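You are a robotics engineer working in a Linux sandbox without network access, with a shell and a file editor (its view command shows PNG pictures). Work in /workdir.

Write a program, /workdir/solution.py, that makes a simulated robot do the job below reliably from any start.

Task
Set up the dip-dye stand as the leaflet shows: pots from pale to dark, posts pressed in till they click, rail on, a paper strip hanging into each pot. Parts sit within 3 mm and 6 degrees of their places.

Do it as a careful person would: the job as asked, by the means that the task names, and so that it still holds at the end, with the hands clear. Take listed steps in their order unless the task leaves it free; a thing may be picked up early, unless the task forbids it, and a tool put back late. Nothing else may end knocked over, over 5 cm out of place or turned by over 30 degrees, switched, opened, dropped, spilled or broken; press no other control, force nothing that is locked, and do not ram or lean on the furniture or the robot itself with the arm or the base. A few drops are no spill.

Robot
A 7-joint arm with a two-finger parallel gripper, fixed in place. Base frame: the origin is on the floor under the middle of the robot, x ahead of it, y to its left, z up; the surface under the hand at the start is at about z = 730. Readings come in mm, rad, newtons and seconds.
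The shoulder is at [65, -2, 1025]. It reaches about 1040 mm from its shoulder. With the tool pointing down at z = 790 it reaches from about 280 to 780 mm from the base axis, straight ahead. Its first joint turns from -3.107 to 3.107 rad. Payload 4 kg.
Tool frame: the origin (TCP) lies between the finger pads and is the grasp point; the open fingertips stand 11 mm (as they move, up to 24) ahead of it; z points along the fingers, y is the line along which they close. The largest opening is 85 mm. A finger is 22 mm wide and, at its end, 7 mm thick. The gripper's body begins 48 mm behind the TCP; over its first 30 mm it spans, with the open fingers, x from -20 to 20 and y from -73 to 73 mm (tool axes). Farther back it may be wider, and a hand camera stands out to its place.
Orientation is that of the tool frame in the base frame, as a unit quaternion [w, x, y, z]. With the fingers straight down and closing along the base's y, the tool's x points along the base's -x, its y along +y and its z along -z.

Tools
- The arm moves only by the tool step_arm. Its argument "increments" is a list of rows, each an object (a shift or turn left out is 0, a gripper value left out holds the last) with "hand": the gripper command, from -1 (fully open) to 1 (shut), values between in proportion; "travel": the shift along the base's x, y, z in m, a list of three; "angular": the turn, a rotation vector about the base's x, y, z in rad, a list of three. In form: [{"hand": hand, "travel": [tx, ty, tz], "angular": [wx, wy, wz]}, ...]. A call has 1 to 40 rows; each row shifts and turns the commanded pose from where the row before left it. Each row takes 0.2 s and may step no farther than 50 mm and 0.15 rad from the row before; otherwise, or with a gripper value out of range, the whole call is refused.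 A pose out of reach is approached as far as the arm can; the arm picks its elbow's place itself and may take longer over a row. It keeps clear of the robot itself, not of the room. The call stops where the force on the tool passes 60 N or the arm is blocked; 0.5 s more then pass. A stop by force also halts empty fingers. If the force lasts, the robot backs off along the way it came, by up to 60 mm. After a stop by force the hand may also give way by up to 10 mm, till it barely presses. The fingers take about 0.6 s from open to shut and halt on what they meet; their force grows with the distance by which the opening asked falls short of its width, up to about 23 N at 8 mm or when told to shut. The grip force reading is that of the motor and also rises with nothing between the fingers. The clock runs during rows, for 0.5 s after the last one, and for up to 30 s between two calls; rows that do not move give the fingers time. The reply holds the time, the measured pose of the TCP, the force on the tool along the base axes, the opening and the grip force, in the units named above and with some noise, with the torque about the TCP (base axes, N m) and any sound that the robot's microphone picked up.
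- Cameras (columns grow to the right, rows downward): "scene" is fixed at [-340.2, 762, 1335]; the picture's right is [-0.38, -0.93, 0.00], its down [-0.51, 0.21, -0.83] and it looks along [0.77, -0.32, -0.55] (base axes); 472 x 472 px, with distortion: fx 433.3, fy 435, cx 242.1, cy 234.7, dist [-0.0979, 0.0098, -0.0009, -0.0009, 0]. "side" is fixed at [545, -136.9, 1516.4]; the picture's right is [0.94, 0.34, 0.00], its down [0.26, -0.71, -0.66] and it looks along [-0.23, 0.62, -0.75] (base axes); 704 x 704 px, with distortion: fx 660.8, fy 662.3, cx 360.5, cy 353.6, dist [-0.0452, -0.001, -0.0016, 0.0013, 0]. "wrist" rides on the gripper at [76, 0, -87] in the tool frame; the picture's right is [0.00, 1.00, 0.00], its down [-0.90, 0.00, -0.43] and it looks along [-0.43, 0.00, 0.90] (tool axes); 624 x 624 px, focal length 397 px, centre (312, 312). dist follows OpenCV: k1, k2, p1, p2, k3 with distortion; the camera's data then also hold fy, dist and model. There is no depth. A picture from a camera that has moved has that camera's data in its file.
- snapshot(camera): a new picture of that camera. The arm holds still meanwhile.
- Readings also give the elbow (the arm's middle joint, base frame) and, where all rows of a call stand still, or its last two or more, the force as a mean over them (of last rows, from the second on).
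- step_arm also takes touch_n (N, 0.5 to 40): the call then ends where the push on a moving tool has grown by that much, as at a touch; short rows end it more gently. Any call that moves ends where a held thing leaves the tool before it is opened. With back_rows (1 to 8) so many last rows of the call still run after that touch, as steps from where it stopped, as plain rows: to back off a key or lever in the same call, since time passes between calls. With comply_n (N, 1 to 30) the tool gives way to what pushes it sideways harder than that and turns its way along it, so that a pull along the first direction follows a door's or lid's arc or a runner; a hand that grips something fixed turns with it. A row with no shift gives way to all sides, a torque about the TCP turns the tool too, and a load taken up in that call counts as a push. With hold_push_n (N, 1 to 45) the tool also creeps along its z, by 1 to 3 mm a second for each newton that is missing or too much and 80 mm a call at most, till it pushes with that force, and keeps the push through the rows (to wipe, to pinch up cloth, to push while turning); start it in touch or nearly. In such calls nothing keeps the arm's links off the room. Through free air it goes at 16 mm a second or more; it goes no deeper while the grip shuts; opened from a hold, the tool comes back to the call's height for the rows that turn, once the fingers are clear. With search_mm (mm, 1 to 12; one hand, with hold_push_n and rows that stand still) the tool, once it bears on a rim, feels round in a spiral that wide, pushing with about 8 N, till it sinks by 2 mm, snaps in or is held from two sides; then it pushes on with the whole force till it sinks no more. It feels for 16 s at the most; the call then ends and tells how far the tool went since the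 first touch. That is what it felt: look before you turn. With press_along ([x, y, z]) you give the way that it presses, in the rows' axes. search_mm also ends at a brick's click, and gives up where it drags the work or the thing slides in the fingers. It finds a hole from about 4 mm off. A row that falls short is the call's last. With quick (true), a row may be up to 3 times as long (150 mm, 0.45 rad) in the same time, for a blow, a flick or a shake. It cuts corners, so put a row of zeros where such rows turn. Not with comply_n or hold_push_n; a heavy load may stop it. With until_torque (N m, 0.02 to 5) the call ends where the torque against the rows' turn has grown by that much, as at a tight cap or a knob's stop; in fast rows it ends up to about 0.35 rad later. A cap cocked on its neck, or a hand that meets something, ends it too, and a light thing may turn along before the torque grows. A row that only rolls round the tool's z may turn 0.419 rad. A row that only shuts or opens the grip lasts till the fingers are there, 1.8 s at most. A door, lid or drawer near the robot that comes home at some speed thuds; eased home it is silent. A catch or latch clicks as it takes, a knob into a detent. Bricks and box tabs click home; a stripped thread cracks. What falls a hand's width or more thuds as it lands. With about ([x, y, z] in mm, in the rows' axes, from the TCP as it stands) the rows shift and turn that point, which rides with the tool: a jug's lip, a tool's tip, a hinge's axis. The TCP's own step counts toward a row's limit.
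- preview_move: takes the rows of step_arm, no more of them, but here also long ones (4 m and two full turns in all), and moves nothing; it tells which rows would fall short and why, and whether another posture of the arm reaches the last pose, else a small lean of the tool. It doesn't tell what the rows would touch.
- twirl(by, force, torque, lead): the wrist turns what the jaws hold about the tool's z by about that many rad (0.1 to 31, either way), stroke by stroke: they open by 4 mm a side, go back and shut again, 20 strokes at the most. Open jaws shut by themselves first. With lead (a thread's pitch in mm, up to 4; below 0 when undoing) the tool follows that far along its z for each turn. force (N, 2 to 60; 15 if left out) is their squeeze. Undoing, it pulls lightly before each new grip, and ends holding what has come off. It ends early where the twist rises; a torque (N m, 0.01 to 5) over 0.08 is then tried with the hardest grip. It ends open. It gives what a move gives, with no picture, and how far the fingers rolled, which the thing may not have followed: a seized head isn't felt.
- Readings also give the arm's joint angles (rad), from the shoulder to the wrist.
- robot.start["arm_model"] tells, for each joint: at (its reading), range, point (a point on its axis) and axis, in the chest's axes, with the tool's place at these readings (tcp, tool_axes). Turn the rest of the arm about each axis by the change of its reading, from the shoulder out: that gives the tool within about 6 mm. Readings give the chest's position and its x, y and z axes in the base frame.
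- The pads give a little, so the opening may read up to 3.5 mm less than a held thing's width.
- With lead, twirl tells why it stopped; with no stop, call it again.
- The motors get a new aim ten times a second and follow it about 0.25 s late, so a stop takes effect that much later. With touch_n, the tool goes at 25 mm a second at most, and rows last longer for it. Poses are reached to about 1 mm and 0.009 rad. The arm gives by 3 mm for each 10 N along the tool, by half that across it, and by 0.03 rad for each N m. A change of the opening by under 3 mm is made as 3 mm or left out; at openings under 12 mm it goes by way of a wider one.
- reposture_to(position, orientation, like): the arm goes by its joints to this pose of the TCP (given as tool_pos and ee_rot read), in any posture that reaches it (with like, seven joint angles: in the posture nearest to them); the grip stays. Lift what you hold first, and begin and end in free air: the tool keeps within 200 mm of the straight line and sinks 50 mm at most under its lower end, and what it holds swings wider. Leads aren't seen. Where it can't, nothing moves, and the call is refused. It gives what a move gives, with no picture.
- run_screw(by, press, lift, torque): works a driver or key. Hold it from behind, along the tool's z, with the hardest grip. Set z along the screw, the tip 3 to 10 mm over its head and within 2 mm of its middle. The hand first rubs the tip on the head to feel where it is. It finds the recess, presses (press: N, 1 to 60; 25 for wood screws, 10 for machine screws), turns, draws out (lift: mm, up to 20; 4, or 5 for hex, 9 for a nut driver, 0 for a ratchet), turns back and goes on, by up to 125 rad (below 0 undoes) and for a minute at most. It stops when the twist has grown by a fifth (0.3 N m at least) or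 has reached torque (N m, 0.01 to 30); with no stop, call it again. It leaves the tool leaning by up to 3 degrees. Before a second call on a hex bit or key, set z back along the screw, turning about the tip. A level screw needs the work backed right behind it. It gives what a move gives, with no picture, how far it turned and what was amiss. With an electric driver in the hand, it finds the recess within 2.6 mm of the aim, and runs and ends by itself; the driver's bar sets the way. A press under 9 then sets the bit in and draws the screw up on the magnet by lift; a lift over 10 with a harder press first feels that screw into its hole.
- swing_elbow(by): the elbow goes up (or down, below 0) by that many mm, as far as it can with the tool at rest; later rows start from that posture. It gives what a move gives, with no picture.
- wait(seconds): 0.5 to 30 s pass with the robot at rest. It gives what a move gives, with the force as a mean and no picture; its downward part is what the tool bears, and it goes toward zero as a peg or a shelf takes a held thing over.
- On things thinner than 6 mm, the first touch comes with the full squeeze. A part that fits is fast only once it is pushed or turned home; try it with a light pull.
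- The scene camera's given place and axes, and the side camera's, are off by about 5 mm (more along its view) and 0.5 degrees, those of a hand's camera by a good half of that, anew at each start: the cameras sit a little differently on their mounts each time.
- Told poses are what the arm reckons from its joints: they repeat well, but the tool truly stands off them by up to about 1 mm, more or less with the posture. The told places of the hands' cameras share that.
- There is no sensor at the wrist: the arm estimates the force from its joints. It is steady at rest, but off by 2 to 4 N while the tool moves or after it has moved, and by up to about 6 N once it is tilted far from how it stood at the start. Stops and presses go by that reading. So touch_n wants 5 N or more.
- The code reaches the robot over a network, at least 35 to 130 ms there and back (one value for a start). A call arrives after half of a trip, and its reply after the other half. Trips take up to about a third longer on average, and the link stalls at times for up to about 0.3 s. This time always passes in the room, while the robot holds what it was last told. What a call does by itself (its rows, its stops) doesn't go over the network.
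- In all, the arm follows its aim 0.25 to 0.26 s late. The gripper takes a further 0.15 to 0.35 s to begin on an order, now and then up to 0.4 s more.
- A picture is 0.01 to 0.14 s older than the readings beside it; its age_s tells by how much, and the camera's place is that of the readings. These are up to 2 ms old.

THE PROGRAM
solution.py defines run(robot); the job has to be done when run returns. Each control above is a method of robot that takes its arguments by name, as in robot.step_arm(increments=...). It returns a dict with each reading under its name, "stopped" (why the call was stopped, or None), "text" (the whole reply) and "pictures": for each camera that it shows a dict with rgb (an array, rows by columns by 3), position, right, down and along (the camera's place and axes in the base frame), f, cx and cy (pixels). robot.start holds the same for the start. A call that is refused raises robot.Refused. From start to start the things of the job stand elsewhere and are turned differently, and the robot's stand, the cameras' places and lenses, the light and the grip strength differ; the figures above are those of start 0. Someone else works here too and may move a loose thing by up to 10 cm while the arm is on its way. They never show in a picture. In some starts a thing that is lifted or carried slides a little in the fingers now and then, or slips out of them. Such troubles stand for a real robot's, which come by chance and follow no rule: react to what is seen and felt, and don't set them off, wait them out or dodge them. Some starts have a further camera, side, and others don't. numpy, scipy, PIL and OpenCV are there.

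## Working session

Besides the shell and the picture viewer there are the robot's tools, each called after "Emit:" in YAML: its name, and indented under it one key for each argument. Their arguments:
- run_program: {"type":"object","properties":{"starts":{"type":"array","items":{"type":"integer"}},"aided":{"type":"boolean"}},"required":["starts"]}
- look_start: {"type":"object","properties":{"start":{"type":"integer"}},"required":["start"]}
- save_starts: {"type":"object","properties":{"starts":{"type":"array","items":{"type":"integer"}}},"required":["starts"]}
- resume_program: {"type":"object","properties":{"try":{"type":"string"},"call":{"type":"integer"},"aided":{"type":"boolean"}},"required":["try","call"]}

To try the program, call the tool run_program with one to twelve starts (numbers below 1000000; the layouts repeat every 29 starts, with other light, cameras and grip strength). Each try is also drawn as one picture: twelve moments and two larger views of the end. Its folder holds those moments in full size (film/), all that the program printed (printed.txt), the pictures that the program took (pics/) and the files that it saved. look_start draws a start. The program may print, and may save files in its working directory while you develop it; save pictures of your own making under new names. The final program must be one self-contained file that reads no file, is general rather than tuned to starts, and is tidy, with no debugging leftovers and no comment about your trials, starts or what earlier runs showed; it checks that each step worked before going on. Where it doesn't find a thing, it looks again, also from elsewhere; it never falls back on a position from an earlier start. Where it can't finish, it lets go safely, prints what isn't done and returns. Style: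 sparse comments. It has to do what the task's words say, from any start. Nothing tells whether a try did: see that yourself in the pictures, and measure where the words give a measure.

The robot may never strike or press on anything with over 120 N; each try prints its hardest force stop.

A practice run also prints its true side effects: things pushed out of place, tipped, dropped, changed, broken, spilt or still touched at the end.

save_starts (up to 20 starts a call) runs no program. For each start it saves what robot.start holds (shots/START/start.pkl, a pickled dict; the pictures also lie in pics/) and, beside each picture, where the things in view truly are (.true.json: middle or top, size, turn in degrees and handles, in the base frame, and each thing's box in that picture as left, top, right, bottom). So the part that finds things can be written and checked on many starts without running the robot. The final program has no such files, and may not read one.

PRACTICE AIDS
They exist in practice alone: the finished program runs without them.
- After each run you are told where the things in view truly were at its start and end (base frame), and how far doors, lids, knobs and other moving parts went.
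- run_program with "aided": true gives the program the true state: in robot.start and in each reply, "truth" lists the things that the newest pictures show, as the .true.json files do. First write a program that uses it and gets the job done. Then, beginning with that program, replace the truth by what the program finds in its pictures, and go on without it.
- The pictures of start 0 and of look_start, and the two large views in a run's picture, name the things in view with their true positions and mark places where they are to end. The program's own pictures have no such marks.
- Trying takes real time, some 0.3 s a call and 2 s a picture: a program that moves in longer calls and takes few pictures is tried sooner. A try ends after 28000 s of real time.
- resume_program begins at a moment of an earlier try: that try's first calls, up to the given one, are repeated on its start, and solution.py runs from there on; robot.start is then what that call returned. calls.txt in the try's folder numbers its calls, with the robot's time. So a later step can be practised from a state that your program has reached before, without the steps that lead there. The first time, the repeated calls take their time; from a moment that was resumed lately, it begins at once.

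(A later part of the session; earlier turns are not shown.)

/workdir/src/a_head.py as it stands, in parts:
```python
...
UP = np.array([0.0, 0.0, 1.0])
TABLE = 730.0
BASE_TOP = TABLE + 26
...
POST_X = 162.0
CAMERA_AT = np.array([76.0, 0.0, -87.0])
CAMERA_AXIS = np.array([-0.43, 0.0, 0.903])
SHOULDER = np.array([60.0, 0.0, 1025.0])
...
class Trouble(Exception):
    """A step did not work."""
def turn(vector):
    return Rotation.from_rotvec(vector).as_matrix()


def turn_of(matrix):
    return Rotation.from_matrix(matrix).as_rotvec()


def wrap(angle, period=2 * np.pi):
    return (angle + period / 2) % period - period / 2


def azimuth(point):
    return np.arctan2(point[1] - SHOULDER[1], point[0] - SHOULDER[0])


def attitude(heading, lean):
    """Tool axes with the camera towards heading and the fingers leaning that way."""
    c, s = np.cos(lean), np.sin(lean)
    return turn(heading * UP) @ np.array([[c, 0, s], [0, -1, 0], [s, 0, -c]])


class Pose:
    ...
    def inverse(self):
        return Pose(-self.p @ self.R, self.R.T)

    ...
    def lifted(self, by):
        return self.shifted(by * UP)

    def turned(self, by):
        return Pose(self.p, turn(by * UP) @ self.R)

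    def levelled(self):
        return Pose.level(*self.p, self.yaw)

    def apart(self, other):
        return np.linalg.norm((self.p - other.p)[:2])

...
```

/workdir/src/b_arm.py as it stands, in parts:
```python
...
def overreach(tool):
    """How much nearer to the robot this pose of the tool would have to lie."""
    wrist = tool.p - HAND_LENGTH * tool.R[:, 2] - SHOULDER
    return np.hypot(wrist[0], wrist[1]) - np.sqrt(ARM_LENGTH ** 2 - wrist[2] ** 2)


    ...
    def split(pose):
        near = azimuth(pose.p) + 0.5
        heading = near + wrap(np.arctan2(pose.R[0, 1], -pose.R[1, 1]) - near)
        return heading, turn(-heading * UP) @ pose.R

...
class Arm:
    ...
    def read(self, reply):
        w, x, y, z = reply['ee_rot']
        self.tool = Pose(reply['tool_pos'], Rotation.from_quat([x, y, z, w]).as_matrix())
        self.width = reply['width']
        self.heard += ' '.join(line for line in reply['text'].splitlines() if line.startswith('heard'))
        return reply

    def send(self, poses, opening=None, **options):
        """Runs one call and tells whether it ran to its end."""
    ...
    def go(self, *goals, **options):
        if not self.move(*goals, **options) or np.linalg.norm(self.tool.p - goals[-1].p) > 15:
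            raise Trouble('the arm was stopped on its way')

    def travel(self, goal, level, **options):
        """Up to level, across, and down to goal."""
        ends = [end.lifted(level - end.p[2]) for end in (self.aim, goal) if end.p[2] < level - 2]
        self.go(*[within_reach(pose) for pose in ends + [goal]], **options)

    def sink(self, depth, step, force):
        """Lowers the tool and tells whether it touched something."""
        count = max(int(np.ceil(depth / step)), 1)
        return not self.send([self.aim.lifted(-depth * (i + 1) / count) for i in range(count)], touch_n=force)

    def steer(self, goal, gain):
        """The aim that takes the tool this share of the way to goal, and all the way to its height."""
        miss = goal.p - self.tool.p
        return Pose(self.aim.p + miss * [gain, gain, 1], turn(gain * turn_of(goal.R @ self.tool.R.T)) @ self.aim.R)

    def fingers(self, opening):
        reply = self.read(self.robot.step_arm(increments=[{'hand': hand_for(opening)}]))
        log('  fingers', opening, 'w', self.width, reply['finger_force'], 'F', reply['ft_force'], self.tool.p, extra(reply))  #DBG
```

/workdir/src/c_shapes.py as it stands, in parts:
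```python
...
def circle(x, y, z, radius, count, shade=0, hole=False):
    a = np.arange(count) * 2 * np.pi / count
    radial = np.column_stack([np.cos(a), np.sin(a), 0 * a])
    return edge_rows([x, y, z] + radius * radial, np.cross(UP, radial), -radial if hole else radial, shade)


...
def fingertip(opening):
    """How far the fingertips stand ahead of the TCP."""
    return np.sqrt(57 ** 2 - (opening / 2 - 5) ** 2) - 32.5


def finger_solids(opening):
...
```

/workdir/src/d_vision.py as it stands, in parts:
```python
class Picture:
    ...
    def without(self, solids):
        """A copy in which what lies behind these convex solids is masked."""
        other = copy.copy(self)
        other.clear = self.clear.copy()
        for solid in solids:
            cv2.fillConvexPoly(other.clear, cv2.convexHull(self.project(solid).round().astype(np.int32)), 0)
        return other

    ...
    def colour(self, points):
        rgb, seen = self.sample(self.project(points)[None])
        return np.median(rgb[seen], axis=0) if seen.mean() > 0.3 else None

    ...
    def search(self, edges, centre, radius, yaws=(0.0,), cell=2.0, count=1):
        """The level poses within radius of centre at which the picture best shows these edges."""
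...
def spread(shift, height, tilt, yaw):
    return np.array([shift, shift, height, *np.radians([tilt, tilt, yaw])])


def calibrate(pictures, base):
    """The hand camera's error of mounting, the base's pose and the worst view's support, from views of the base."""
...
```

```bash
cd /workdir; sed -n '/^def run/,$p' runs/004_start1/solution.py 2>/dev/null | head -50; cat cal1.py | head -40
```

```text
def run(robot):
    a = Arm(robot)
    T = {}
    for t in robot.start['truth']: T.setdefault(t['name'], []).append(t)
    B = np.array(T['dip stand base'][0]['centre']); B[2] = 756; yaw = T['dip stand base'][0]['yaw']
    u, v = ax(yaw)
    h = yaw + 90
    for i, (dh, t, dist, du) in enumerate([(0, 25, 400, 0), (0, 25, 260, 0), (0, 5, 250, 0), (0, 45, 250, 0), (70, 25, 260, 0), (-70, 25, 260, 0), (-90, 10, 200, 80), (90, 10, 200, -80), (0, 25, 170, 100), (0, 25, 170, -100), (90, 30, 170, 0)]):
        a.go(*aim(B + du * u, h + dh, t, dist)); a.snap('cal%d' % i)
    p, R = a.p.copy(), a.R.copy()
    for k in range(3): a.take(robot.step_arm(increments=[{}])); log('zero', a.p - p, a.o['ee_rot'], a.o['ft_force'])
    for k in range(6): a.take(robot.step_arm(increments=[{'travel': [.0003, 0, 0]}])); log('x+.3', a.p - p, a.o['ee_rot'], a.o['ft_force'])
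    for k in range(6): a.take(robot.step_arm(increments=[{'travel': [-.0003, 0, 0]}])); log('x-.3', a.p - p, a.o['ee_rot'], a.o['ft_force'])
    for k in range(4): a.take(robot.step_arm(increments=[{'travel': [0, 0, -.005]}])); log('z-5', a.p - p, a.o['ee_rot'], a.o['ft_force'])
    p, R = aim(B, h, 25, 300)
    for k in range(5): a.go(p, R)
    for hand in (-.5, 0, .25, .5, 1):
        a.take(robot.step_arm(increments=[{'hand': hand}])); log('hand', hand, a.o['width'], a.o['finger_force'], a.o['clock']); a.snap('hand%s' % hand)
    a.go(p, R, hand=-1)
    P = np.array(T['brown dye pot'][0]['centre'])
    a.go(*aim(P, np.degrees(np.arctan2(P[1], P[0] - 60)), 35, 330)); a.snap('pots')
    H = np.array(T['paper strip'][2]['centre']); hy = T['paper strip'][2]['yaw']
    a.go(*aim(H, hy + 90, 35, 300)); a.snap('hold')
    a.go(*aim(H, hy + 90, 55, 220)); a.snap('hold2')
    a.go(*aim(H, hy + 30, 50, 220)); a.snap('hold3')
    log(robot.preview_move(increments=[{'travel': [.3, 0, 0]}]))
from dev import *
from scipy.optimize import least_squares
from scipy.spatial.transform import Rotation as Rot
import sys
def circle(cx,cy,r,n):
    a=np.arange(n)*2*np.pi/n; N=np.c_[np.cos(a),np.sin(a)]
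    return np.array([cx,cy])+r*N,N
def box(cx,cy,w,h,step,m=3):
    P=[];N=[]
    for s in(-1,1):
        x=np.linspace(-w/2+m,w/2-m,max(2,int(w/step))); P.append(np.c_[cx+x,np.full(len(x),cy+s*h/2)]);N.append(np.tile([0,s],(len(x),1)))
        y=np.linspace(-h/2+min(m,h/3),h/2-min(m,h/3),max(2,int(h/step))); P.append(np.c_[np.full(len(y),cx+s*w/2),cy+y]);N.append(np.tile([s,0],(len(y),1)))
    return np.vstack(P),np.vstack(N)
G0=dict(rr=23,pitch=56,hx=162,hr=6.3,lw=350,lh=18,ly=-36,bw=360,bh=96,rhx=162,rhr=4.7,sw=23,sh=5,rw=352,rh=28,rp=56)
def model(g):
    b=[circle(i*g['pitch'],0,g['rr'],32) for i in range(-2,3)]+[circle(s*g['hx'],0,g['hr'],16) for s in(-1,1)]+[box(0,g['ly'],g['lw'],g['lh'],8),box(0,0,g['bw'],g['bh'],8)]
    r=[circle(s*g['rhx'],0,g['rhr'],16) for s in(-1,1)]+[box(i*g['rp'],0,g['sw'],g['sh'],3) for i in range(-2,3)]
    return [(np.vstack([x[0] for x in m]),np.vstack([x[1] for x in m])) for m in(b,r)]
def fixed_model(g):
    (b0,_),(r0,_)=model(G0)
    return model(g)
def cam(pic,c):
    M=np.c_[pic['right'],pic['down'],pic['along']]
    U,_,V=np.linalg.svd(M);M=U@V
    M2=M@Rot.from_rotvec(c[:3]).as_matrix()
    return dict(position=pic['position']+M@c[3:6],right=M2[:,0],down=M2[:,1],along=M2[:,2],f=pic['f']*(1+c[6]),fy=pic['f']*(1+c[6]+c[10]),cx=pic['cx']+c[7],cy=pic['cy']+c[8],dist=np.array([c[9],0,0,0,0]),rgb=pic['rgb'])
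def world(P,pose,z):
    c,s=np.cos(pose[2]),np.sin(pose[2])
    return np.c_[pose[0]+c*P[:,0]-s*P[:,1],pose[1]+s*P[:,0]+c*P[:,1],np.full(len(P),z)]
def edges(pic,uv,n,reach):
    im=cv2.GaussianBlur(pic['rgb'].astype(np.float32),(0,0),.6)
    t=np.arange(-reach-1,reach+1.01,.25)
    X=(uv[:,None]+t[None,:,None]*n[:,None]).astype(np.float32)
    pr=cv2.remap(im,X[...,0],X[...,1],cv2.INTER_CUBIC)
    g=np.linalg.norm(pr[:,4:]-pr[:,:-4],axis=2); tt=t[2:-2]
    k=g.argmax(1); ok=(k>1)&(k<len(tt)-2)&(g.max(1)>8)
    k=np.clip(k,2,len(tt)-3); i=np.arange(len(k))
    a,b,c=g[i,k-2],g[i,k],g[i,k+2]
    d=tt[k]+.5*.5*(a-c)/np.minimum(a-2*b+c,-1e-3)
    ok&=(uv.min(1)>5)&(uv.max(1)<618)&((uv[:,1]<378)|((abs(uv[:,0]-310)<120)&(uv[:,1]<565)))
```

```bash
cd /workdir; python - <<'E'
s=open('src/b_arm.py').read()
i=s.index('    def steer'); j=s.index('    def fingers')
s=s[:i]+'''    def steer(self, goal, point):
        """One step that brings a point of the tool to its height at goal, and most of the way over to it."""
        miss = (goal(point) - self.tool(point)) * [0.7, 0.7, 1]
        R = turn(0.6 * turn_of(goal.R @ self.tool.R.T)) @ self.aim.R
        self.send([Pose(self.aim(point) + miss - R @ point, R)])

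'''+s[j:]
open('src/b_arm.py','w').write(s)
E
cat > src/e_parts.py <<'E'


def facing(pose):
    """The same pose or its half turn, whichever the wrist reaches better."""
    return pose.turned(np.pi * round(wrap(azimuth(pose.p) + 0.5 - pose.yaw) / np.pi))


class Part:
    """A part's x axis is the heading of the hand that holds it.

    pad is the point of the tool that goes to its point grip; feet are the points that enter its place,
    by entry; it is carried with them at level, and looked at gap over its place.
    """
    pad, grip = np.array([0, 0, 5.0]), np.array([0, 0, -12.0])
    lean, pace, gap = 15, 40, 14.0
    home = (310, 0)
    keyed = False

    def __init__(self, name, x, z, yaw):
        self.name, self.place = name, Pose.level(x, 0, z, yaw)

    def tool_for(self, pose):
        """The grasp with the least lean that the arm can also lift from."""
        for lean in np.radians(np.arange(self.lean, 41, 2)):
            R = attitude(pose.yaw, lean)
            tool = Pose(pose(self.grip) - R @ self.pad, R)
            if overreach(tool.lifted(max(self.hover, self.draw))) < -12 or not self.lean:
                break
        return tool

    def turned_for_grasp(self, pose, others):
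        return facing(pose.levelled())

    def choose(self, found, pending):
        return min(found, key=lambda pose: np.linalg.norm(pose.p - SHOULDER), default=None)

    def spot(self, picture, centre):
        """Such parts in their holder."""
        for _, guess in picture.search(HOLDER_EDGES, [*centre[:2], TABLE], 220, np.radians(np.arange(0, 360, 3)), 3.0, 3):
            holder = picture.fit(HOLDER_EDGES, guess, spread(4, 0.5, 0.05, 2))
            log('   holder', round(_, 2), fmt(holder))  #DBG
            if holder.support > 0.55:
                fits = [picture.fit(self.edges, holder @ Pose.level(*at, np.pi / 2), spread(1.5, 0.5, 0.3, 2), (4, 2.5, 2))
                        for at in self.stored]
                log('   in holder', [round(f.support, 2) for f in fits])  #DBG
                return [pose for pose in fits if pose.support > self.proof]
        return []


class Pot(Part):
    width, opening, hover, draw, pace = 45.0, 63.0, 60.0, 20.0, 30
    feet, entry, slack, level = np.array([[0, 0, -POT_HEIGHT]]), SEAT_DEPTH, 0.5, TABLE + 84
    edges, held_edges, solids, proof = POT_EDGES, staticmethod(held_pot_edges), [POT_SOLID], 0.45
    home = (-320, 45)
    # Hue in degrees, saturation and brightness, from pale to dark.
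    TONES = [(50, 0.08, 230), (52, 0.7, 220), (24, 0.65, 228), (-2, 0.6, 190), (0, 0.2, 115)]

    def __init__(self, name, index):
        super().__init__(name, SEATS[index], POT_HEIGHT - SEAT_DEPTH, 0)
        self.tone = self.TONES[index]

    def mismatch(self, rgb):
        (red, green, blue), (hue, saturation, brightness) = rgb, self.tone
        seen_hue, seen_saturation = np.arctan2(np.sqrt(3) * (green - blue), 2 * red - green - blue), np.ptp(rgb) / max(rgb)
        return ((wrap(seen_hue - np.radians(hue)) * min(saturation, seen_saturation) / 0.06) ** 2
                + ((seen_saturation - saturation) / 0.15) ** 2 + (np.log(max(rgb) / brightness) / 0.18) ** 2)

    def spot(self, picture, centre):
        found = []
        for score, guess in picture.search(POT_EDGES, [*centre[:2], TABLE + 60], 260, count=10):
            pose = picture.fit(POT_EDGES, guess, spread(3, 3, 0.1, 0.1))
            pose.colour = picture.colour(pose(circle(0, 0, 0, 20, 40)[:, :3]))
            if score > 0.3: log('   pot', round(score, 2), fmt(pose), pose.colour)  #DBG
            if score > 0.45 and pose.support > self.proof and pose.colour is not None:
                found.append(pose)
        return found

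    def choose(self, found, pending):
        pots = [part for part in pending if isinstance(part, Pot)]
        costs = np.array([[pot.mismatch(pose.colour) for pose in found] for pot in pots]).reshape(len(pots), -1)
        log('   costs', costs.round(0).tolist())  #DBG
        return next((found[j] for i, j in zip(*linear_sum_assignment(costs)) if pots[i] is self and costs[i, j] < 40), None)

    def turned_for_grasp(self, pose, others):
        """Turned so that the fingers keep clear of the other pots."""
        def crowding(swing):
            fingers = Pose.level(*pose.p, azimuth(pose.p) + swing)([[0, -38, 0], [0, 38, 0]])
            room = min([np.linalg.norm(fingers - other.p, axis=1).min() for other in others] + [50])
            return 3 * abs(swing) - room
        return Pose.level(*pose.p, azimuth(pose.p) + min(np.radians(np.arange(-60, 91, 10)), key=crowding))


class Post(Part):
    width, opening, hover, draw = 18.0, 34.0, 75.0, 25.0
    feet, entry, slack, level = np.array([[0, 0, -POST_BODY - PEG]]), PEG, 0.3, TABLE + 138
    edges = held_edges = staticmethod(post_edges)
    solids, proof = [POST_SOLID], 0.5
    stored = [(-48, y, 109.5) for y in (-35, 35)]


class Rail(Part):
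    width, opening, hover, draw, pace = 28.0, 45.0, 140.0, 15.0, 30
    pad, grip, lean = np.array([0, 0, 20.5]), np.array([0, 0, -6.0]), 0
    feet, entry, slack, level = np.array([[x, 0, -RAIL_HEIGHT] for x in (-POST_X, POST_X)]), PIN, 0.9, TABLE + 143
    edges = held_edges = RAIL_EDGES
    solids, proof = [RAIL_SOLID], 0.5
    home = (15, 110)
    keyed = True

    def spot(self, picture, centre):
        guesses = picture.search(RAIL_EDGES, [*centre[:2], TABLE + RAIL_HEIGHT], 200, np.radians(np.arange(0, 180, 1.5)), count=3)
        fits = [picture.fit(RAIL_EDGES, guess, spread(3, 0.5, 0.05, 1)) for _, guess in guesses]
        log('   rails', [(round(g[0], 2), fmt(f)) for g, f in zip(guesses, fits)])  #DBG
        return [pose for pose in fits if pose.support > 0.75 and pose.seen > 0.7][:1]


class Strip(Part):
    width, opening, hover, draw = 27.0, 40.0, 55.0, 96.0
    pad, grip = np.array([-3, 0, 19.0]), np.array([0, 0, -10.0])
    feet, entry, slack, level = np.array([[0, 0, -STRIP_LENGTH]]), STRIP_LENGTH - CLIP_HEIGHT, 0.4, TABLE + 152
    edges, held_edges = staticmethod(clip_edges), staticmethod(held_strip_edges)
    solids, proof, gap = [CLIP_SOLID, BLADE_SOLID], 0.45, 28.0
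    stored = [(45, 42 * k, 120) for k in range(-2, 3)]
    keyed = True


RAIL = Rail('the rail', 0, POST_BODY + RAIL_HEIGHT, 0)
PARTS = ([Pot(f'the {name} pot', i) for i, name in enumerate(('cream', 'yellow', 'orange', 'red', 'brown'))]
         + [Post(f'the post at the {end} end', x, POST_BODY, np.pi / 2) for end, x in (('pale', -POST_X), ('dark', POST_X))]
         + [RAIL]
         + [Strip(f'strip {i + 1}', x, POST_BODY + RAIL_HEIGHT + CLIP_HEIGHT, np.pi / 2) for i, x in enumerate(SEATS)])
E
cat > src/f_job.py <<'E'


SAFE = TABLE + 180
LOOKOUTS = [(0, 60), (-320, 0), (320, 0), (-200, 180), (200, 180), (-180, -130), (180, -130), (-480, 0), (480, 0)]


class Job:
    def __init__(self, robot):
        self.robot, self.arm = robot, Arm(robot)
        self.mount = np.zeros(6)
        self.base = None
        self.placed = []
        self.loose = {}
        self.hold = self.source = None

    def snap(self):
        reply = self.robot.snapshot(camera='wrist')
        keep(inspect.stack()[1].function, reply, tool=(self.arm.tool.p, self.arm.tool.R), width=self.arm.width, mount=self.mount, base=self.base and (self.base.p, self.base.R), hold=self.hold and (self.hold.p, self.hold.R))  #DBG
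        return Picture(reply['pictures']['wrist'], self.mount)

    def fingers(self):
        return [self.arm.tool(solid) for solid in finger_solids(self.arm.width)]

    def solids(self, kinds=Part):
        return [(self.base @ part.place)(solid) for part in self.placed if isinstance(part, kinds) for solid in part.solids]

    def look_at(self, point, heading, distance):
        for lean in np.radians(np.arange(22, 51, 4)):
            R = attitude(heading, lean)
            tool = Pose(point - R @ (distance * CAMERA_AXIS + CAMERA_AT), R)
            if overreach(tool) < -10:
                break
        self.arm.travel(tool, SAFE, opening=85)
        return self.snap().without(self.fingers())

    def guesses_at_base(self):
        """Where the base may be: by the fixed cameras, then by looking round with the hand's."""
        yaws = np.radians(np.arange(0, 360, 3))
        if self.base is not None:
            yield self.base.p
        for camera in ('scene', 'side'):
            if camera in self.robot.start['pictures']:
                picture = Picture(self.robot.snapshot(camera=camera)['pictures'][camera])
                for score, pose in picture.search(BASE_EDGES, [*self.robot.start['tool_pos'][:2], BASE_TOP], 600, yaws, 4.0):
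                    log(' fixed', camera, score, fmt(pose))  #DBG
                    yield pose.p
        for swing in (0, -0.6, 0.6, -1.2, 1.2):
            yield turn((azimuth(self.robot.start['tool_pos']) + swing) * UP) @ [560, 0, BASE_TOP]

    def find_base(self):
        """Finds the base and, from four views of it, how the hand's camera sits."""
        for centre in self.guesses_at_base():
            pictures = [self.look_at(centre, azimuth(centre), 400).without(self.solids() if self.placed else [])]
            found = pictures[0].search(BASE_EDGES, centre, 220, np.radians(np.arange(0, 360, 2)), 3.0)
            log(' base search', [(s, fmt(p)) for s, p in found])  #DBG
            if not found or found[0][0] < 0.3:
                continue
            self.base = found[0][1]
            heading = facing(self.base.turned(np.pi / 2)).yaw
            for swing, distance in ((-1.2, 260), (0, 230), (1.2, 260)):
                pictures.append(self.look_at(self.base.p, heading + swing, distance).without(self.solids()))
            mount, base, support = calibrate(pictures, self.base)
            log(' calibrated', mount[:3], np.degrees(mount[3:]), fmt(base), support, true_of(base, 'base'))  #DBG
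            if support > 0.7:
                self.mount, self.base = self.mount + mount * 0 + mount - self.mount, base
                return
        raise Trouble('the base was not found')

    def site(self, picture, part):
        """Where the picture shows this part's place to be."""
        prior = Pose.level(*self.base.p[:2], BASE_TOP, self.base.yaw)
        base = picture.without(self.solids()).fit(BASE_EDGES, prior, spread(1.5, 0.5, 0.02, 0.3))
        log('   base', fmt(base), true_of(base, 'base'))  #DBG
        if base.support < 0.65:
            raise Trouble('the base is not where it was')
        self.base = base
        if isinstance(part, Strip):
            rail = picture.without(self.solids(Strip)).fit(RAIL_EDGES, base @ RAIL.place, spread(1, 0.5, 0.05, 0.3), (4, 2.5, 2))
            log('   rail', fmt(rail), true_of(rail, 'slotted'))  #DBG
            if rail.support < 0.45:
                raise Trouble('the rail is not where it was')
            base = rail @ RAIL.place.inverse()
        return facing(base @ part.place)

    def find(self, part):
        pending = [other for other in PARTS if other not in self.placed]
        loose = self.loose.setdefault(type(part), [])
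        pose = part.choose(loose, pending)
        for lookout in [part.home] + LOOKOUTS:
            if pose is not None:
                break
            centre = self.base([*lookout, 20])
            picture = self.look_at(centre, azimuth(centre), 380)
            loose[:] = [seen for seen in part.spot(picture, centre)
                        if all(seen.apart(self.base @ other.place) > 15 for other in self.placed if type(other) is type(part))]
            pose = part.choose(loose, pending)
        if pose is None:
            raise Trouble('it was not found')
        loose.remove(pose)
        return part.turned_for_grasp(pose, loose)

    def recognise(self, part, pose):
        seen = self.snap().without(self.fingers()).fit(part.edges, pose, spread(3, 2, 0.3, 3 if part.keyed else 0.1), (10, 6, 4, 2.5, 2))
        log('   recognise', fmt(seen), (seen.p - pose.p).round(1), true_of(seen, part))  #DBG
        if seen.support < part.proof or seen.seen < 0.25:
            raise Trouble('it is not where it was')
        return seen.levelled()

    def fetch(self, part):
        arm = self.arm
        pose = self.find(part)
        arm.travel(part.tool_for(pose).lifted(part.hover), SAFE, opening=part.opening)
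        pose = self.recognise(part, pose)
        arm.go(part.tool_for(pose).lifted(min(part.hover, 45)))
        arm.go(part.tool_for(pose), step=7, touch_n=8)
        pose = self.recognise(part, pose)
        if np.linalg.norm(part.tool_for(pose).p - arm.tool.p) > 1.2:
            arm.go(part.tool_for(pose), step=3, touch_n=8)
        arm.fingers(0)
        self.source, self.hold = pose, arm.tool.inverse() @ pose
        self.hold.p[1] = 0
        self.feel_hold(part)
        arm.go(arm.aim.lifted(part.draw), step=20)

    def feel_hold(self, part):
        if abs(self.arm.width - part.width) > 4:
            raise Trouble('it is not in the fingers')

    def see_hold(self, picture, part):
        """Measures how the part sits in the fingers, where it may have slid or turned."""
        self.feel_hold(part)
        freedom = np.r_[3, 0.5, 3, np.radians([0.3, 2, 0.3])]
        expected = self.arm.tool @ self.hold
        seen = picture.fit(part.held_edges, expected, freedom)
        log('   held', fmt(seen), (expected.inverse() @ seen).p, np.degrees(turn_of(expected.R.T @ seen.R)), true_of(seen, part))  #DBG
        if seen.support < part.proof:
            slides = [expected @ Pose(part.grip + [x, 0, z], turn([0, pitch, 0])) @ Pose(-part.grip)
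                      for x in (-6, -3, 0, 3, 6) for z in (-16, -12, -8, -4, 0, 4) for pitch in (-0.2, -0.1, 0, 0.1, 0.2)]
            seen = max((picture.fit(part.held_edges, slide, freedom, (5, 3, 2)) for slide in slides), key=lambda fit: fit.support * fit.seen)
            log('   slid', fmt(seen), (expected.inverse() @ seen).p, np.degrees(turn_of(expected.R.T @ seen.R)))  #DBG
        if seen.support < part.proof * 0.8:
            raise Trouble('it cannot be made out in the fingers')
        self.hold = self.arm.tool.inverse() @ seen
        return picture.without(self.fingers() + [seen(solid) for solid in part.solids])

    def deliver(self, part):
        arm = self.arm
        place = facing(self.base @ part.place)
        level = (place.lifted(part.level - place(part.feet[0])[2]) @ self.hold.inverse()).p[2]
        goal = place @ self.hold.inverse()
        arm.travel(goal.lifted(level - goal.p[2]), level, step=part.pace)
        tries = 0
        for _ in range(10):
            place = self.site(self.see_hold(self.snap(), part), part)
            goal = place @ self.hold.inverse()
            above, miss = goal.lifted(part.entry + part.gap), self.miss(part, goal)
            log('   miss', round(miss, 2), 'above', round(arm.tool.p[2] - above.p[2], 1))  #DBG
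            if miss > 4 or arm.tool.p[2] > above.p[2] + 10:
                arm.go(above.lifted(max(arm.tool.p[2] - above.p[2], 0)), above, step=20)
            elif self.seat(part, goal, tries >= 2):
                return
            else:
                tries += 1
                arm.go(arm.aim.lifted(above.p[2] - arm.tool.p[2]), step=15)
        raise Trouble('it would not go into its place')

    def miss(self, part, goal):
        feet = self.hold(part.feet)
        return np.linalg.norm((goal(feet) - self.arm.tool(feet))[:, :2], axis=1).max()

    def seat(self, part, goal, grope):
        """Lowers the part into its place and tells whether it went all the way."""
        arm = self.arm
        for gap in (10, 6, 3.5, 3, 2.5, 2):
            arm.steer(goal.lifted(part.entry + gap), self.hold(part.feet.mean(0)))
            log('   steer', round(self.miss(part, goal), 2))  #DBG
            if gap < 4 and self.miss(part, goal) < part.slack:
                break
        if not arm.sink(8, 1.6, 7):
            arm.sink(arm.tool.p[2] - goal.p[2] + 6, 2 if part.entry < 20 else 4, 8)
        elif grope and not isinstance(part, Strip):
            arm.send([arm.aim] * 5, hold_push_n=12, search_mm=3, press_along=[0, 0, -1])
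        self.feel_hold(part)
        log('   short', round(arm.tool.p[2] - goal.p[2], 1))  #DBG
        return arm.tool.p[2] - goal.p[2] < 4

    def click(self, part):
        """Presses the post home, with the grip or else with the shut fingertips on its pin."""
        arm = self.arm
        if 'snap' not in arm.heard:
            arm.sink(10, 1, 22)
        for force in (30, 40):
            if 'snap' in arm.heard:
                return
            self.let_go(part)
            place = self.site(self.snap().without(self.fingers()), part)
            R = attitude(place.yaw, 0)
            over = Pose(place([0, 0, PIN + 8]) - R @ [0, 3, fingertip(0)], R)
            arm.go(over.lifted(25), opening=0)
            arm.go(over)
            arm.sink(26, 1.2, force)
        if 'snap' not in arm.heard:
            raise Trouble('it did not click')

    def let_go(self, part):
        if self.hold is not None:
            self.arm.fingers(part.opening)
            self.hold = None
        self.arm.go(self.arm.aim.lifted(max(part.hover, SAFE - self.arm.aim.p[2]) if self.arm.aim.p[2] < SAFE + 20 else 0), step=30)

    def sits(self, picture, part):
        place = self.site(picture, part)
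        above = [other for other in self.placed if other.place.p[2] > part.place.p[2] + 5]
        picture = picture.without([(self.base @ other.place)(solid) for other in above for solid in other.solids])
        seen = picture.fit(part.edges, place, spread(2, 1, 0.5, 3 if part.keyed else 0.1))
        off = place.inverse() @ seen
        log('   sits', fmt(seen), off.p, np.degrees([off.yaw, off.tilt]), true_of(seen, part))  #DBG
        return seen.support > part.proof * 0.8 and np.linalg.norm(off.p) < 3 and max(abs(off.yaw), off.tilt) < np.radians(5.5)

    def fit_part(self, part):
        self.fetch(part)
        self.arm.heard = ''
        self.deliver(part)
        if isinstance(part, Post):
            self.click(part)
        self.let_go(part)
        self.placed.append(part)
        if not self.sits(self.snap().without(self.fingers()), part):
            log('NOT SITTING')  #DBG

    def recover(self, part):
        self.loose.clear()
        arm = self.arm
        if self.hold is not None and abs(arm.width - part.width) < 4:
            goal = self.source @ self.hold.inverse()
            level = goal.p[2] + part.level - self.source(part.feet[0])[2]
            arm.travel(goal.lifted(part.draw), level, step=part.pace)
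            arm.sink(part.draw + 5, 3, 8)
        self.let_go(part)

    def do(self):
        self.find_base()
        for part in PARTS:
            for attempt in range(4):
                log('PART', part.name, attempt)  #DBG
                try:
                    self.fit_part(part)
                    break
                except Trouble as trouble:
                    log('TROUBLE', trouble)  #DBG
                    print('TROUBLE', part.name, trouble)  #DBG
                    self.recover(part)
                    if 'base' in str(trouble):
                        self.find_base()
            else:
                raise Trouble(part.name)


def run(robot):
    job = Job(robot)
    try:
        job.do()
    except Trouble as trouble:
        print('Not done:', trouble)
E
cat > src/dbg.py <<'E'

import pickle, time, inspect
LOG = open('log.txt', 'w')
np.set_printoptions(suppress=True, linewidth=200, precision=2)
def log(*a): print(*a, file=LOG, flush=True)
KNOWN = ('clock', 'tool_pos', 'ee_rot', 'ft_force', 'wrist_torque', 'width', 'finger_force', 'joint angles', 'elbow', 'chest', 'joints allow')
def extra(reply):
    return ' | '.join(l for l in reply['text'].split('\n') if not l.startswith(KNOWN + ('mean force',))).replace('the force on the tool changed by as much as was asked', 'TOUCH').replace("; the commanded pose now lies on the row's line, as far along as the tool got", '')
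COUNT = [0]
TRUTH = [[]]
SEEN = {}
def keep(name, reply, **more):
    COUNT[0] += 1
    r = {k: v for k, v in reply.items() if k != 'pictures'}
    r['pictures'] = {k: {a: (cv2.imencode('.png', b, [cv2.IMWRITE_PNG_COMPRESSION, 1])[1] if a == 'rgb' else b) for a, b in v.items()} for k, v in reply['pictures'].items()}
    r.update(more)
    pickle.dump(r, open('s%03d_%s.pkl' % (COUNT[0], name), 'wb'))
    TRUTH[0] = [t for t in reply.get('truth', []) if 'yaw' in t]
    log('  PIC', COUNT[0], name)
    for t in TRUTH[0]:
        old = SEEN.setdefault(t['name'], [])
        if not any(np.linalg.norm(np.subtract(t['centre'], c)) < 4 for c in old):
            if len(old) >= {'paper strip': 5, 'rail post': 2}.get(t['name'], 1): log('   NEWPLACE', t['name'], t['centre'], t['yaw'], t['tilt'], 'was', old[-1])
            old.append(t['centre'])
def fmt(P): return '%s yaw %.2f tilt %.2f seen %.2f sup %.2f' % (P.p.round(1), np.degrees(P.yaw), np.degrees(P.tilt), getattr(P, 'seen', 0), getattr(P, 'support', 0))
def true_of(P, what):
    if not isinstance(what, str): what = {'Pot': 'pot', 'Post': 'post', 'Rail': 'slotted', 'Strip': 'paper'}[type(what).__name__]
    ts = [t for t in TRUTH[0] if what in t['name']]
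    if not ts: return ''
    t = min(ts, key=lambda t: np.hypot(*(P.p[:2] - t['centre'][:2])))
    return 'TRUE %s %s yaw %s tilt %s' % (t['name'].split()[0], t['centre'], t['yaw'], t['tilt'])
E
cat > build.sh <<'E'
#!/bin/bash
cd /workdir/src
if [ "$1" = final ]; then cat [a-f]_*.py | grep -v '#DBG$' > ../solution.py; else cat a_head.py dbg.py [b-f]_*.py > ../solution.py; fi
cd /tmp && python -c "import ast;ast.parse(open('/workdir/solution.py').read())" && wc -l /workdir/solution.py
E
chmod +x build.sh; sed -i 's/self.mount, self.base = self.mount + mount \* 0 + mount - self.mount, base/self.mount, self.base = mount, base/' src/f_job.py; ./build.sh; mkdir -p /tmp/x; cd /tmp/x; python -c "
exec(open('/workdir/solution.py').read()); print(len(PARTS))"
```

```text
900 /workdir/solution.py
13
```

Emit:
run_program:
  starts: [2]
  aided: true

```text
start 2: the program ran to its end; ended at 447 s after 275 calls; force stops 0; side effects: none; picture: runs/008_start2/film.png
truly, at the start (base frame, mm): dip stand base middle [246.0, 508.0, 743.0], turned -49.0 degrees; cream dye pot middle [116.0, 750.0, 762.0], turned -49.0 degrees; yellow dye pot middle [-49.0, 725.0, 762.0], turned -49.0 degrees; orange dye pot middle [11.0, 658.0, 762.0], turned -49.0 degrees; red dye pot middle [57.0, 818.0, 762.0], turned -49.0 degrees; brown dye pot middle [34.0, 738.0, 762.0], turned -49.0 degrees; slotted rail middle [355.0, 565.0, 736.0], turned -51.0 degrees; paper strip middle [456.0, 204.0, 796.0], turned -56.0 degrees; paper strip middle [491.0, 228.0, 796.0], turned -56.0 degrees; paper strip middle [526.0, 252.0, 796.0], turned -56.0 degrees; paper strip middle [560.0, 276.0, 796.0], turned -56.0 degrees; paper strip middle [595.0, 299.0, 796.0], turned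 -56.0 degrees; rail post middle [444.0, 309.0, 799.0], turned -56.0 degrees; rail post middle [502.0, 348.0, 799.0], turned -56.0 degrees; strip holder middle [500.0, 289.0, 780.0], turned -56.0 degrees
truly, at the end (base frame, mm): dip stand base middle [246.0, 508.0, 743.0], turned -49.0 degrees; cream dye pot middle [173.0, 593.0, 774.0], turned 6.0 degrees; yellow dye pot middle [209.0, 551.0, 774.0], turned 14.0 degrees; orange dye pot middle [245.0, 508.0, 774.0], turned -12.0 degrees; red dye pot middle [282.0, 466.0, 774.0], turned -8.0 degrees; brown dye pot middle [318.0, 424.0, 774.0], turned -10.0 degrees; slotted rail middle [355.0, 565.0, 736.0], turned -51.0 degrees; paper strip middle [456.0, 204.0, 796.0], turned -56.0 degrees; paper strip middle [491.0, 228.0, 796.0], turned -56.0 degrees; paper strip middle [525.0, 252.0, 796.0], turned -56.0 degrees; paper strip middle [560.0, 276.0, 796.0], turned -56.0 degrees; paper strip middle [595.0, 299.0, 796.0], turned -56.0 degrees; rail post middle [472.0, 329.0, 795.0], turned -54.0 degrees; rail post middle [508.0, 352.0, 800.0], turned -56.0 degrees; strip holder middle [500.0, 289.0, 780.0], turned -56.0 degrees
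TROUBLE the red pot it is not where it was
TROUBLE the post at the pale end it would not go into its place
TROUBLE the post at the pale end it was not found
TROUBLE the post at the pale end it was not found
TROUBLE the post at the pale end it was not found
Not done: the post at the pale end
```

```bash
cd /workdir; grep -v "  send" runs/008_start2/log.txt | cut -c1-220 | sed -n 1,75p
```

```text
 fixed scene 0.7268763184547424 [241.1 511.2 756. ] yaw -48.00 tilt 0.00 seen 0.00 sup 0.00
  PIC 1 look_at
 base search [(np.float64(0.7828109264373779), '[244.1 508.2 756. ] yaw -50.00 tilt 0.00 seen 0.00 sup 0.00')]
  PIC 2 look_at
  PIC 3 look_at
  PIC 4 look_at
 calibrated [ 1.78  0.16 -1.81] [0.05 0.07 0.02] [245.7 507.8 756. ] yaw -49.17 tilt 0.00 seen 0.00 sup 0.00 0.9567198177676538 TRUE dip [246.0, 508.0, 743.0] yaw -49.0 tilt 0
PART the cream pot 0
   costs [[], [], [], [], []]
  PIC 5 look_at
   pot 0.94 [ 56.8 817.4 790.9] yaw 0.00 tilt 0.00 seen 1.00 sup 0.89 [161.92  53.67  47.59]
   pot 0.92 [116.1 750.  789.4] yaw 0.00 tilt 0.00 seen 1.00 sup 0.93 [212.79 216.88 192.4 ]
   pot 0.91 [ 11.  657.5 789.7] yaw -0.00 tilt 0.00 seen 1.00 sup 0.84 [204.46 118.29  33.35]
   pot 0.9 [ 33.8 737.5 788.3] yaw -0.00 tilt 0.00 seen 1.00 sup 0.97 [79.89 50.7  43.12]
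   pot 0.77 [-47.9 725.3 790.7] yaw -0.00 tilt 0.00 seen 0.78 sup 0.70 [198.32 172.75  30.57]
   pot 0.63 [160.3 608.1 789.9] yaw 0.00 tilt 0.00 seen 1.00 sup 0.41 [121.96 105.72  81.49]
   pot 0.55 [193.8 570.  791.3] yaw -0.00 tilt 0.00 seen 0.89 sup 0.33 [136.52 119.91  86.42]
   pot 0.33 [-30.1 921.3 789.7] yaw 0.00 tilt 0.00 seen 1.00 sup 0.28 [ 97.78  95.97 102.63]
   pot 0.32 [ 10.9 993.9 790. ] yaw -0.00 tilt 0.00 seen 1.00 sup 0.56 [70.76 45.03 28.36]
   pot 0.31 [251.9 817.4 789.8] yaw 0.00 tilt 0.00 seen 1.00 sup 0.38 [ 97.12 105.02 107.38]
   costs [[22.0, 0.0, 26.0, 42.0, 27.0], [104.0, 16.0, 22.0, 64.0, 1.0], [20.0, 15.0, 3.0, 38.0, 30.0], [2.0, 17.0, 33.0, 27.0, 91.0], [15.0, 18.0, 31.0, 8.0, 37.0]]
  PIC 6 recognise
   recognise [116.  749.5 788.9] yaw 75.72 tilt 0.03 seen 1.00 sup 0.90 [-0.2 -0.5 -0.5] TRUE cream [116.0, 750.0, 762.0] yaw -49.0 tilt 0
  PIC 7 recognise
   recognise [115.9 749.7 789.6] yaw 75.72 tilt 0.04 seen 1.00 sup 0.81 [-0.1  0.2  0.7] TRUE cream [116.0, 750.0, 762.0] yaw -49.0 tilt 0
  fingers 0 w 44.6 23.0 F [1.2, -0.8, 0.1] [115.5 748.3 782. ] 
  PIC 8 deliver
   NEWPLACE cream dye pot [172.0, 592.0, 842.0] 6.0 0 was [116.0, 750.0, 762.0]
   held [171.8 592.1 869.8] yaw 130.65 tilt 0.04 seen 1.00 sup 0.79 [ 0.25  0.3  -0.07] [-0.01  0.11  0.  ] TRUE cream [172.0, 592.0, 842.0] yaw 6.0 tilt 0
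   base [245.6 507.8 756. ] yaw -49.22 tilt 0.00 seen 0.35 sup 0.98 TRUE dip [246.0, 508.0, 743.0] yaw -49.0 tilt 0
   miss 0.75 above 43.8
  PIC 9 deliver
   NEWPLACE cream dye pot [172.0, 592.0, 798.0] 6.0 0 was [172.0, 592.0, 842.0]
   held [171.7 592.2 825.6] yaw 130.65 tilt 0.02 seen 1.00 sup 0.74 [-0.05 -0.18 -0.21] [ 0.02  0.02 -0.  ] TRUE cream [172.0, 592.0, 798.0] yaw 6.0 tilt 0
   base [245.9 507.9 755.9] yaw -49.20 tilt 0.00 seen 0.28 sup 0.95 TRUE dip [246.0, 508.0, 743.0] yaw -49.0 tilt 0
   miss 1.11 above -0.3
   steer 0.06
   steer 0.32
   steer 1.12
   steer 1.15
   steer 0.35
   short -0.1
  fingers 63.0 w 63.4 0.0 F [1.5, -0.4, 0.5] [174.1 591.2 794.5] 
  PIC 10 fit_part
   NEWPLACE cream dye pot [173.0, 593.0, 774.0] 6.0 0 was [172.0, 592.0, 798.0]
   base [245.7 508.2 756. ] yaw -49.20 tilt 0.00 seen 0.67 sup 0.97 TRUE dip [246.0, 508.0, 743.0] yaw -49.0 tilt 0
   sits [172.6 592.8 801.4] yaw 130.80 tilt 0.09 seen 1.00 sup 0.85 [-0.14  0.06 -0.54] [0.   0.09] TRUE cream [173.0, 593.0, 774.0] yaw 6.0 tilt 0
PART the yellow pot 0
   costs [[104.0, 22.0, 64.0, 1.0], [20.0, 3.0, 38.0, 30.0], [2.0, 33.0, 27.0, 91.0], [15.0, 31.0, 8.0, 37.0]]
  PIC 11 recognise
   recognise [-48.6 725.2 789.5] yaw 68.47 tilt 0.04 seen 1.00 sup 0.85 [-0.6 -0.1 -1.2] TRUE yellow [-49.0, 725.0, 762.0] yaw -49.0 tilt 0
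  PIC 12 recognise
   recognise [-48.8 725.1 789.4] yaw 68.47 tilt 0.06 seen 1.00 sup 0.74 [-0.2 -0.1 -0.2] TRUE yellow [-49.0, 725.0, 762.0] yaw -49.0 tilt 0
  fingers 0 w 45.4 22.2 F [1.2, 0.4, 4.5] [-49.1 724.1 782.5] 
  PIC 13 deliver
   NEWPLACE yellow dye pot [209.0, 551.0, 842.0] 14.0 0 was [-49.0, 725.0, 762.0]
   held [208.7 550.6 869.8] yaw 130.75 tilt 0.20 seen 1.00 sup 0.72 [0.55 0.39 0.26] [-0.08  0.13 -0.  ] TRUE yellow [209.0, 551.0, 842.0] yaw 14.0 tilt 0
   base [245.6 507.9 756. ] yaw -49.24 tilt 0.00 seen 0.44 sup 0.97 TRUE dip [246.0, 508.0, 743.0] yaw -49.0 tilt 0
   miss 0.27 above 43.9
  PIC 14 deliver
   NEWPLACE yellow dye pot [209.0, 551.0, 797.0] 14.0 0 was [209.0, 551.0, 842.0]
   held [208.5 550.5 825.1] yaw 130.75 tilt 0.09 seen 1.00 sup 0.74 [-0.23 -0.06  0.01] [-0.01 -0.11 -0.  ] TRUE yellow [209.0, 551.0, 797.0] yaw 14.0 tilt 0
   base [245.7 508.  755.9] yaw -49.21 tilt 0.00 seen 0.34 sup 0.96 TRUE dip [246.0, 508.0, 743.0] yaw -49.0 tilt 0
   miss 0.55 above -0.8
   steer 0.39
   steer 0.44
   steer 0.56
   steer 0.5
   short -0.3
  fingers 63.0 w 63.4 0.0 F [0.7, -0.1, 1.0] [210.4 549.8 794.5] 
  PIC 15 fit_part
   NEWPLACE yellow dye pot [209.0, 551.0, 774.0] 14.0 0 was [209.0, 551.0, 797.0]
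   base [245.8 508.2 755.9] yaw -49.20 tilt 0.00 seen 0.72 sup 0.97 TRUE dip [246.0, 508.0, 743.0] yaw -49.0 tilt 0
   sits [209.3 551.  801.3] yaw 130.80 tilt 0.11 seen 1.00 sup 0.83 [ 0.26 -0.39 -0.54] [0.   0.11] TRUE yellow [209.0, 551.0, 774.0] yaw 14.0 tilt 0
PART the orange pot 0
```

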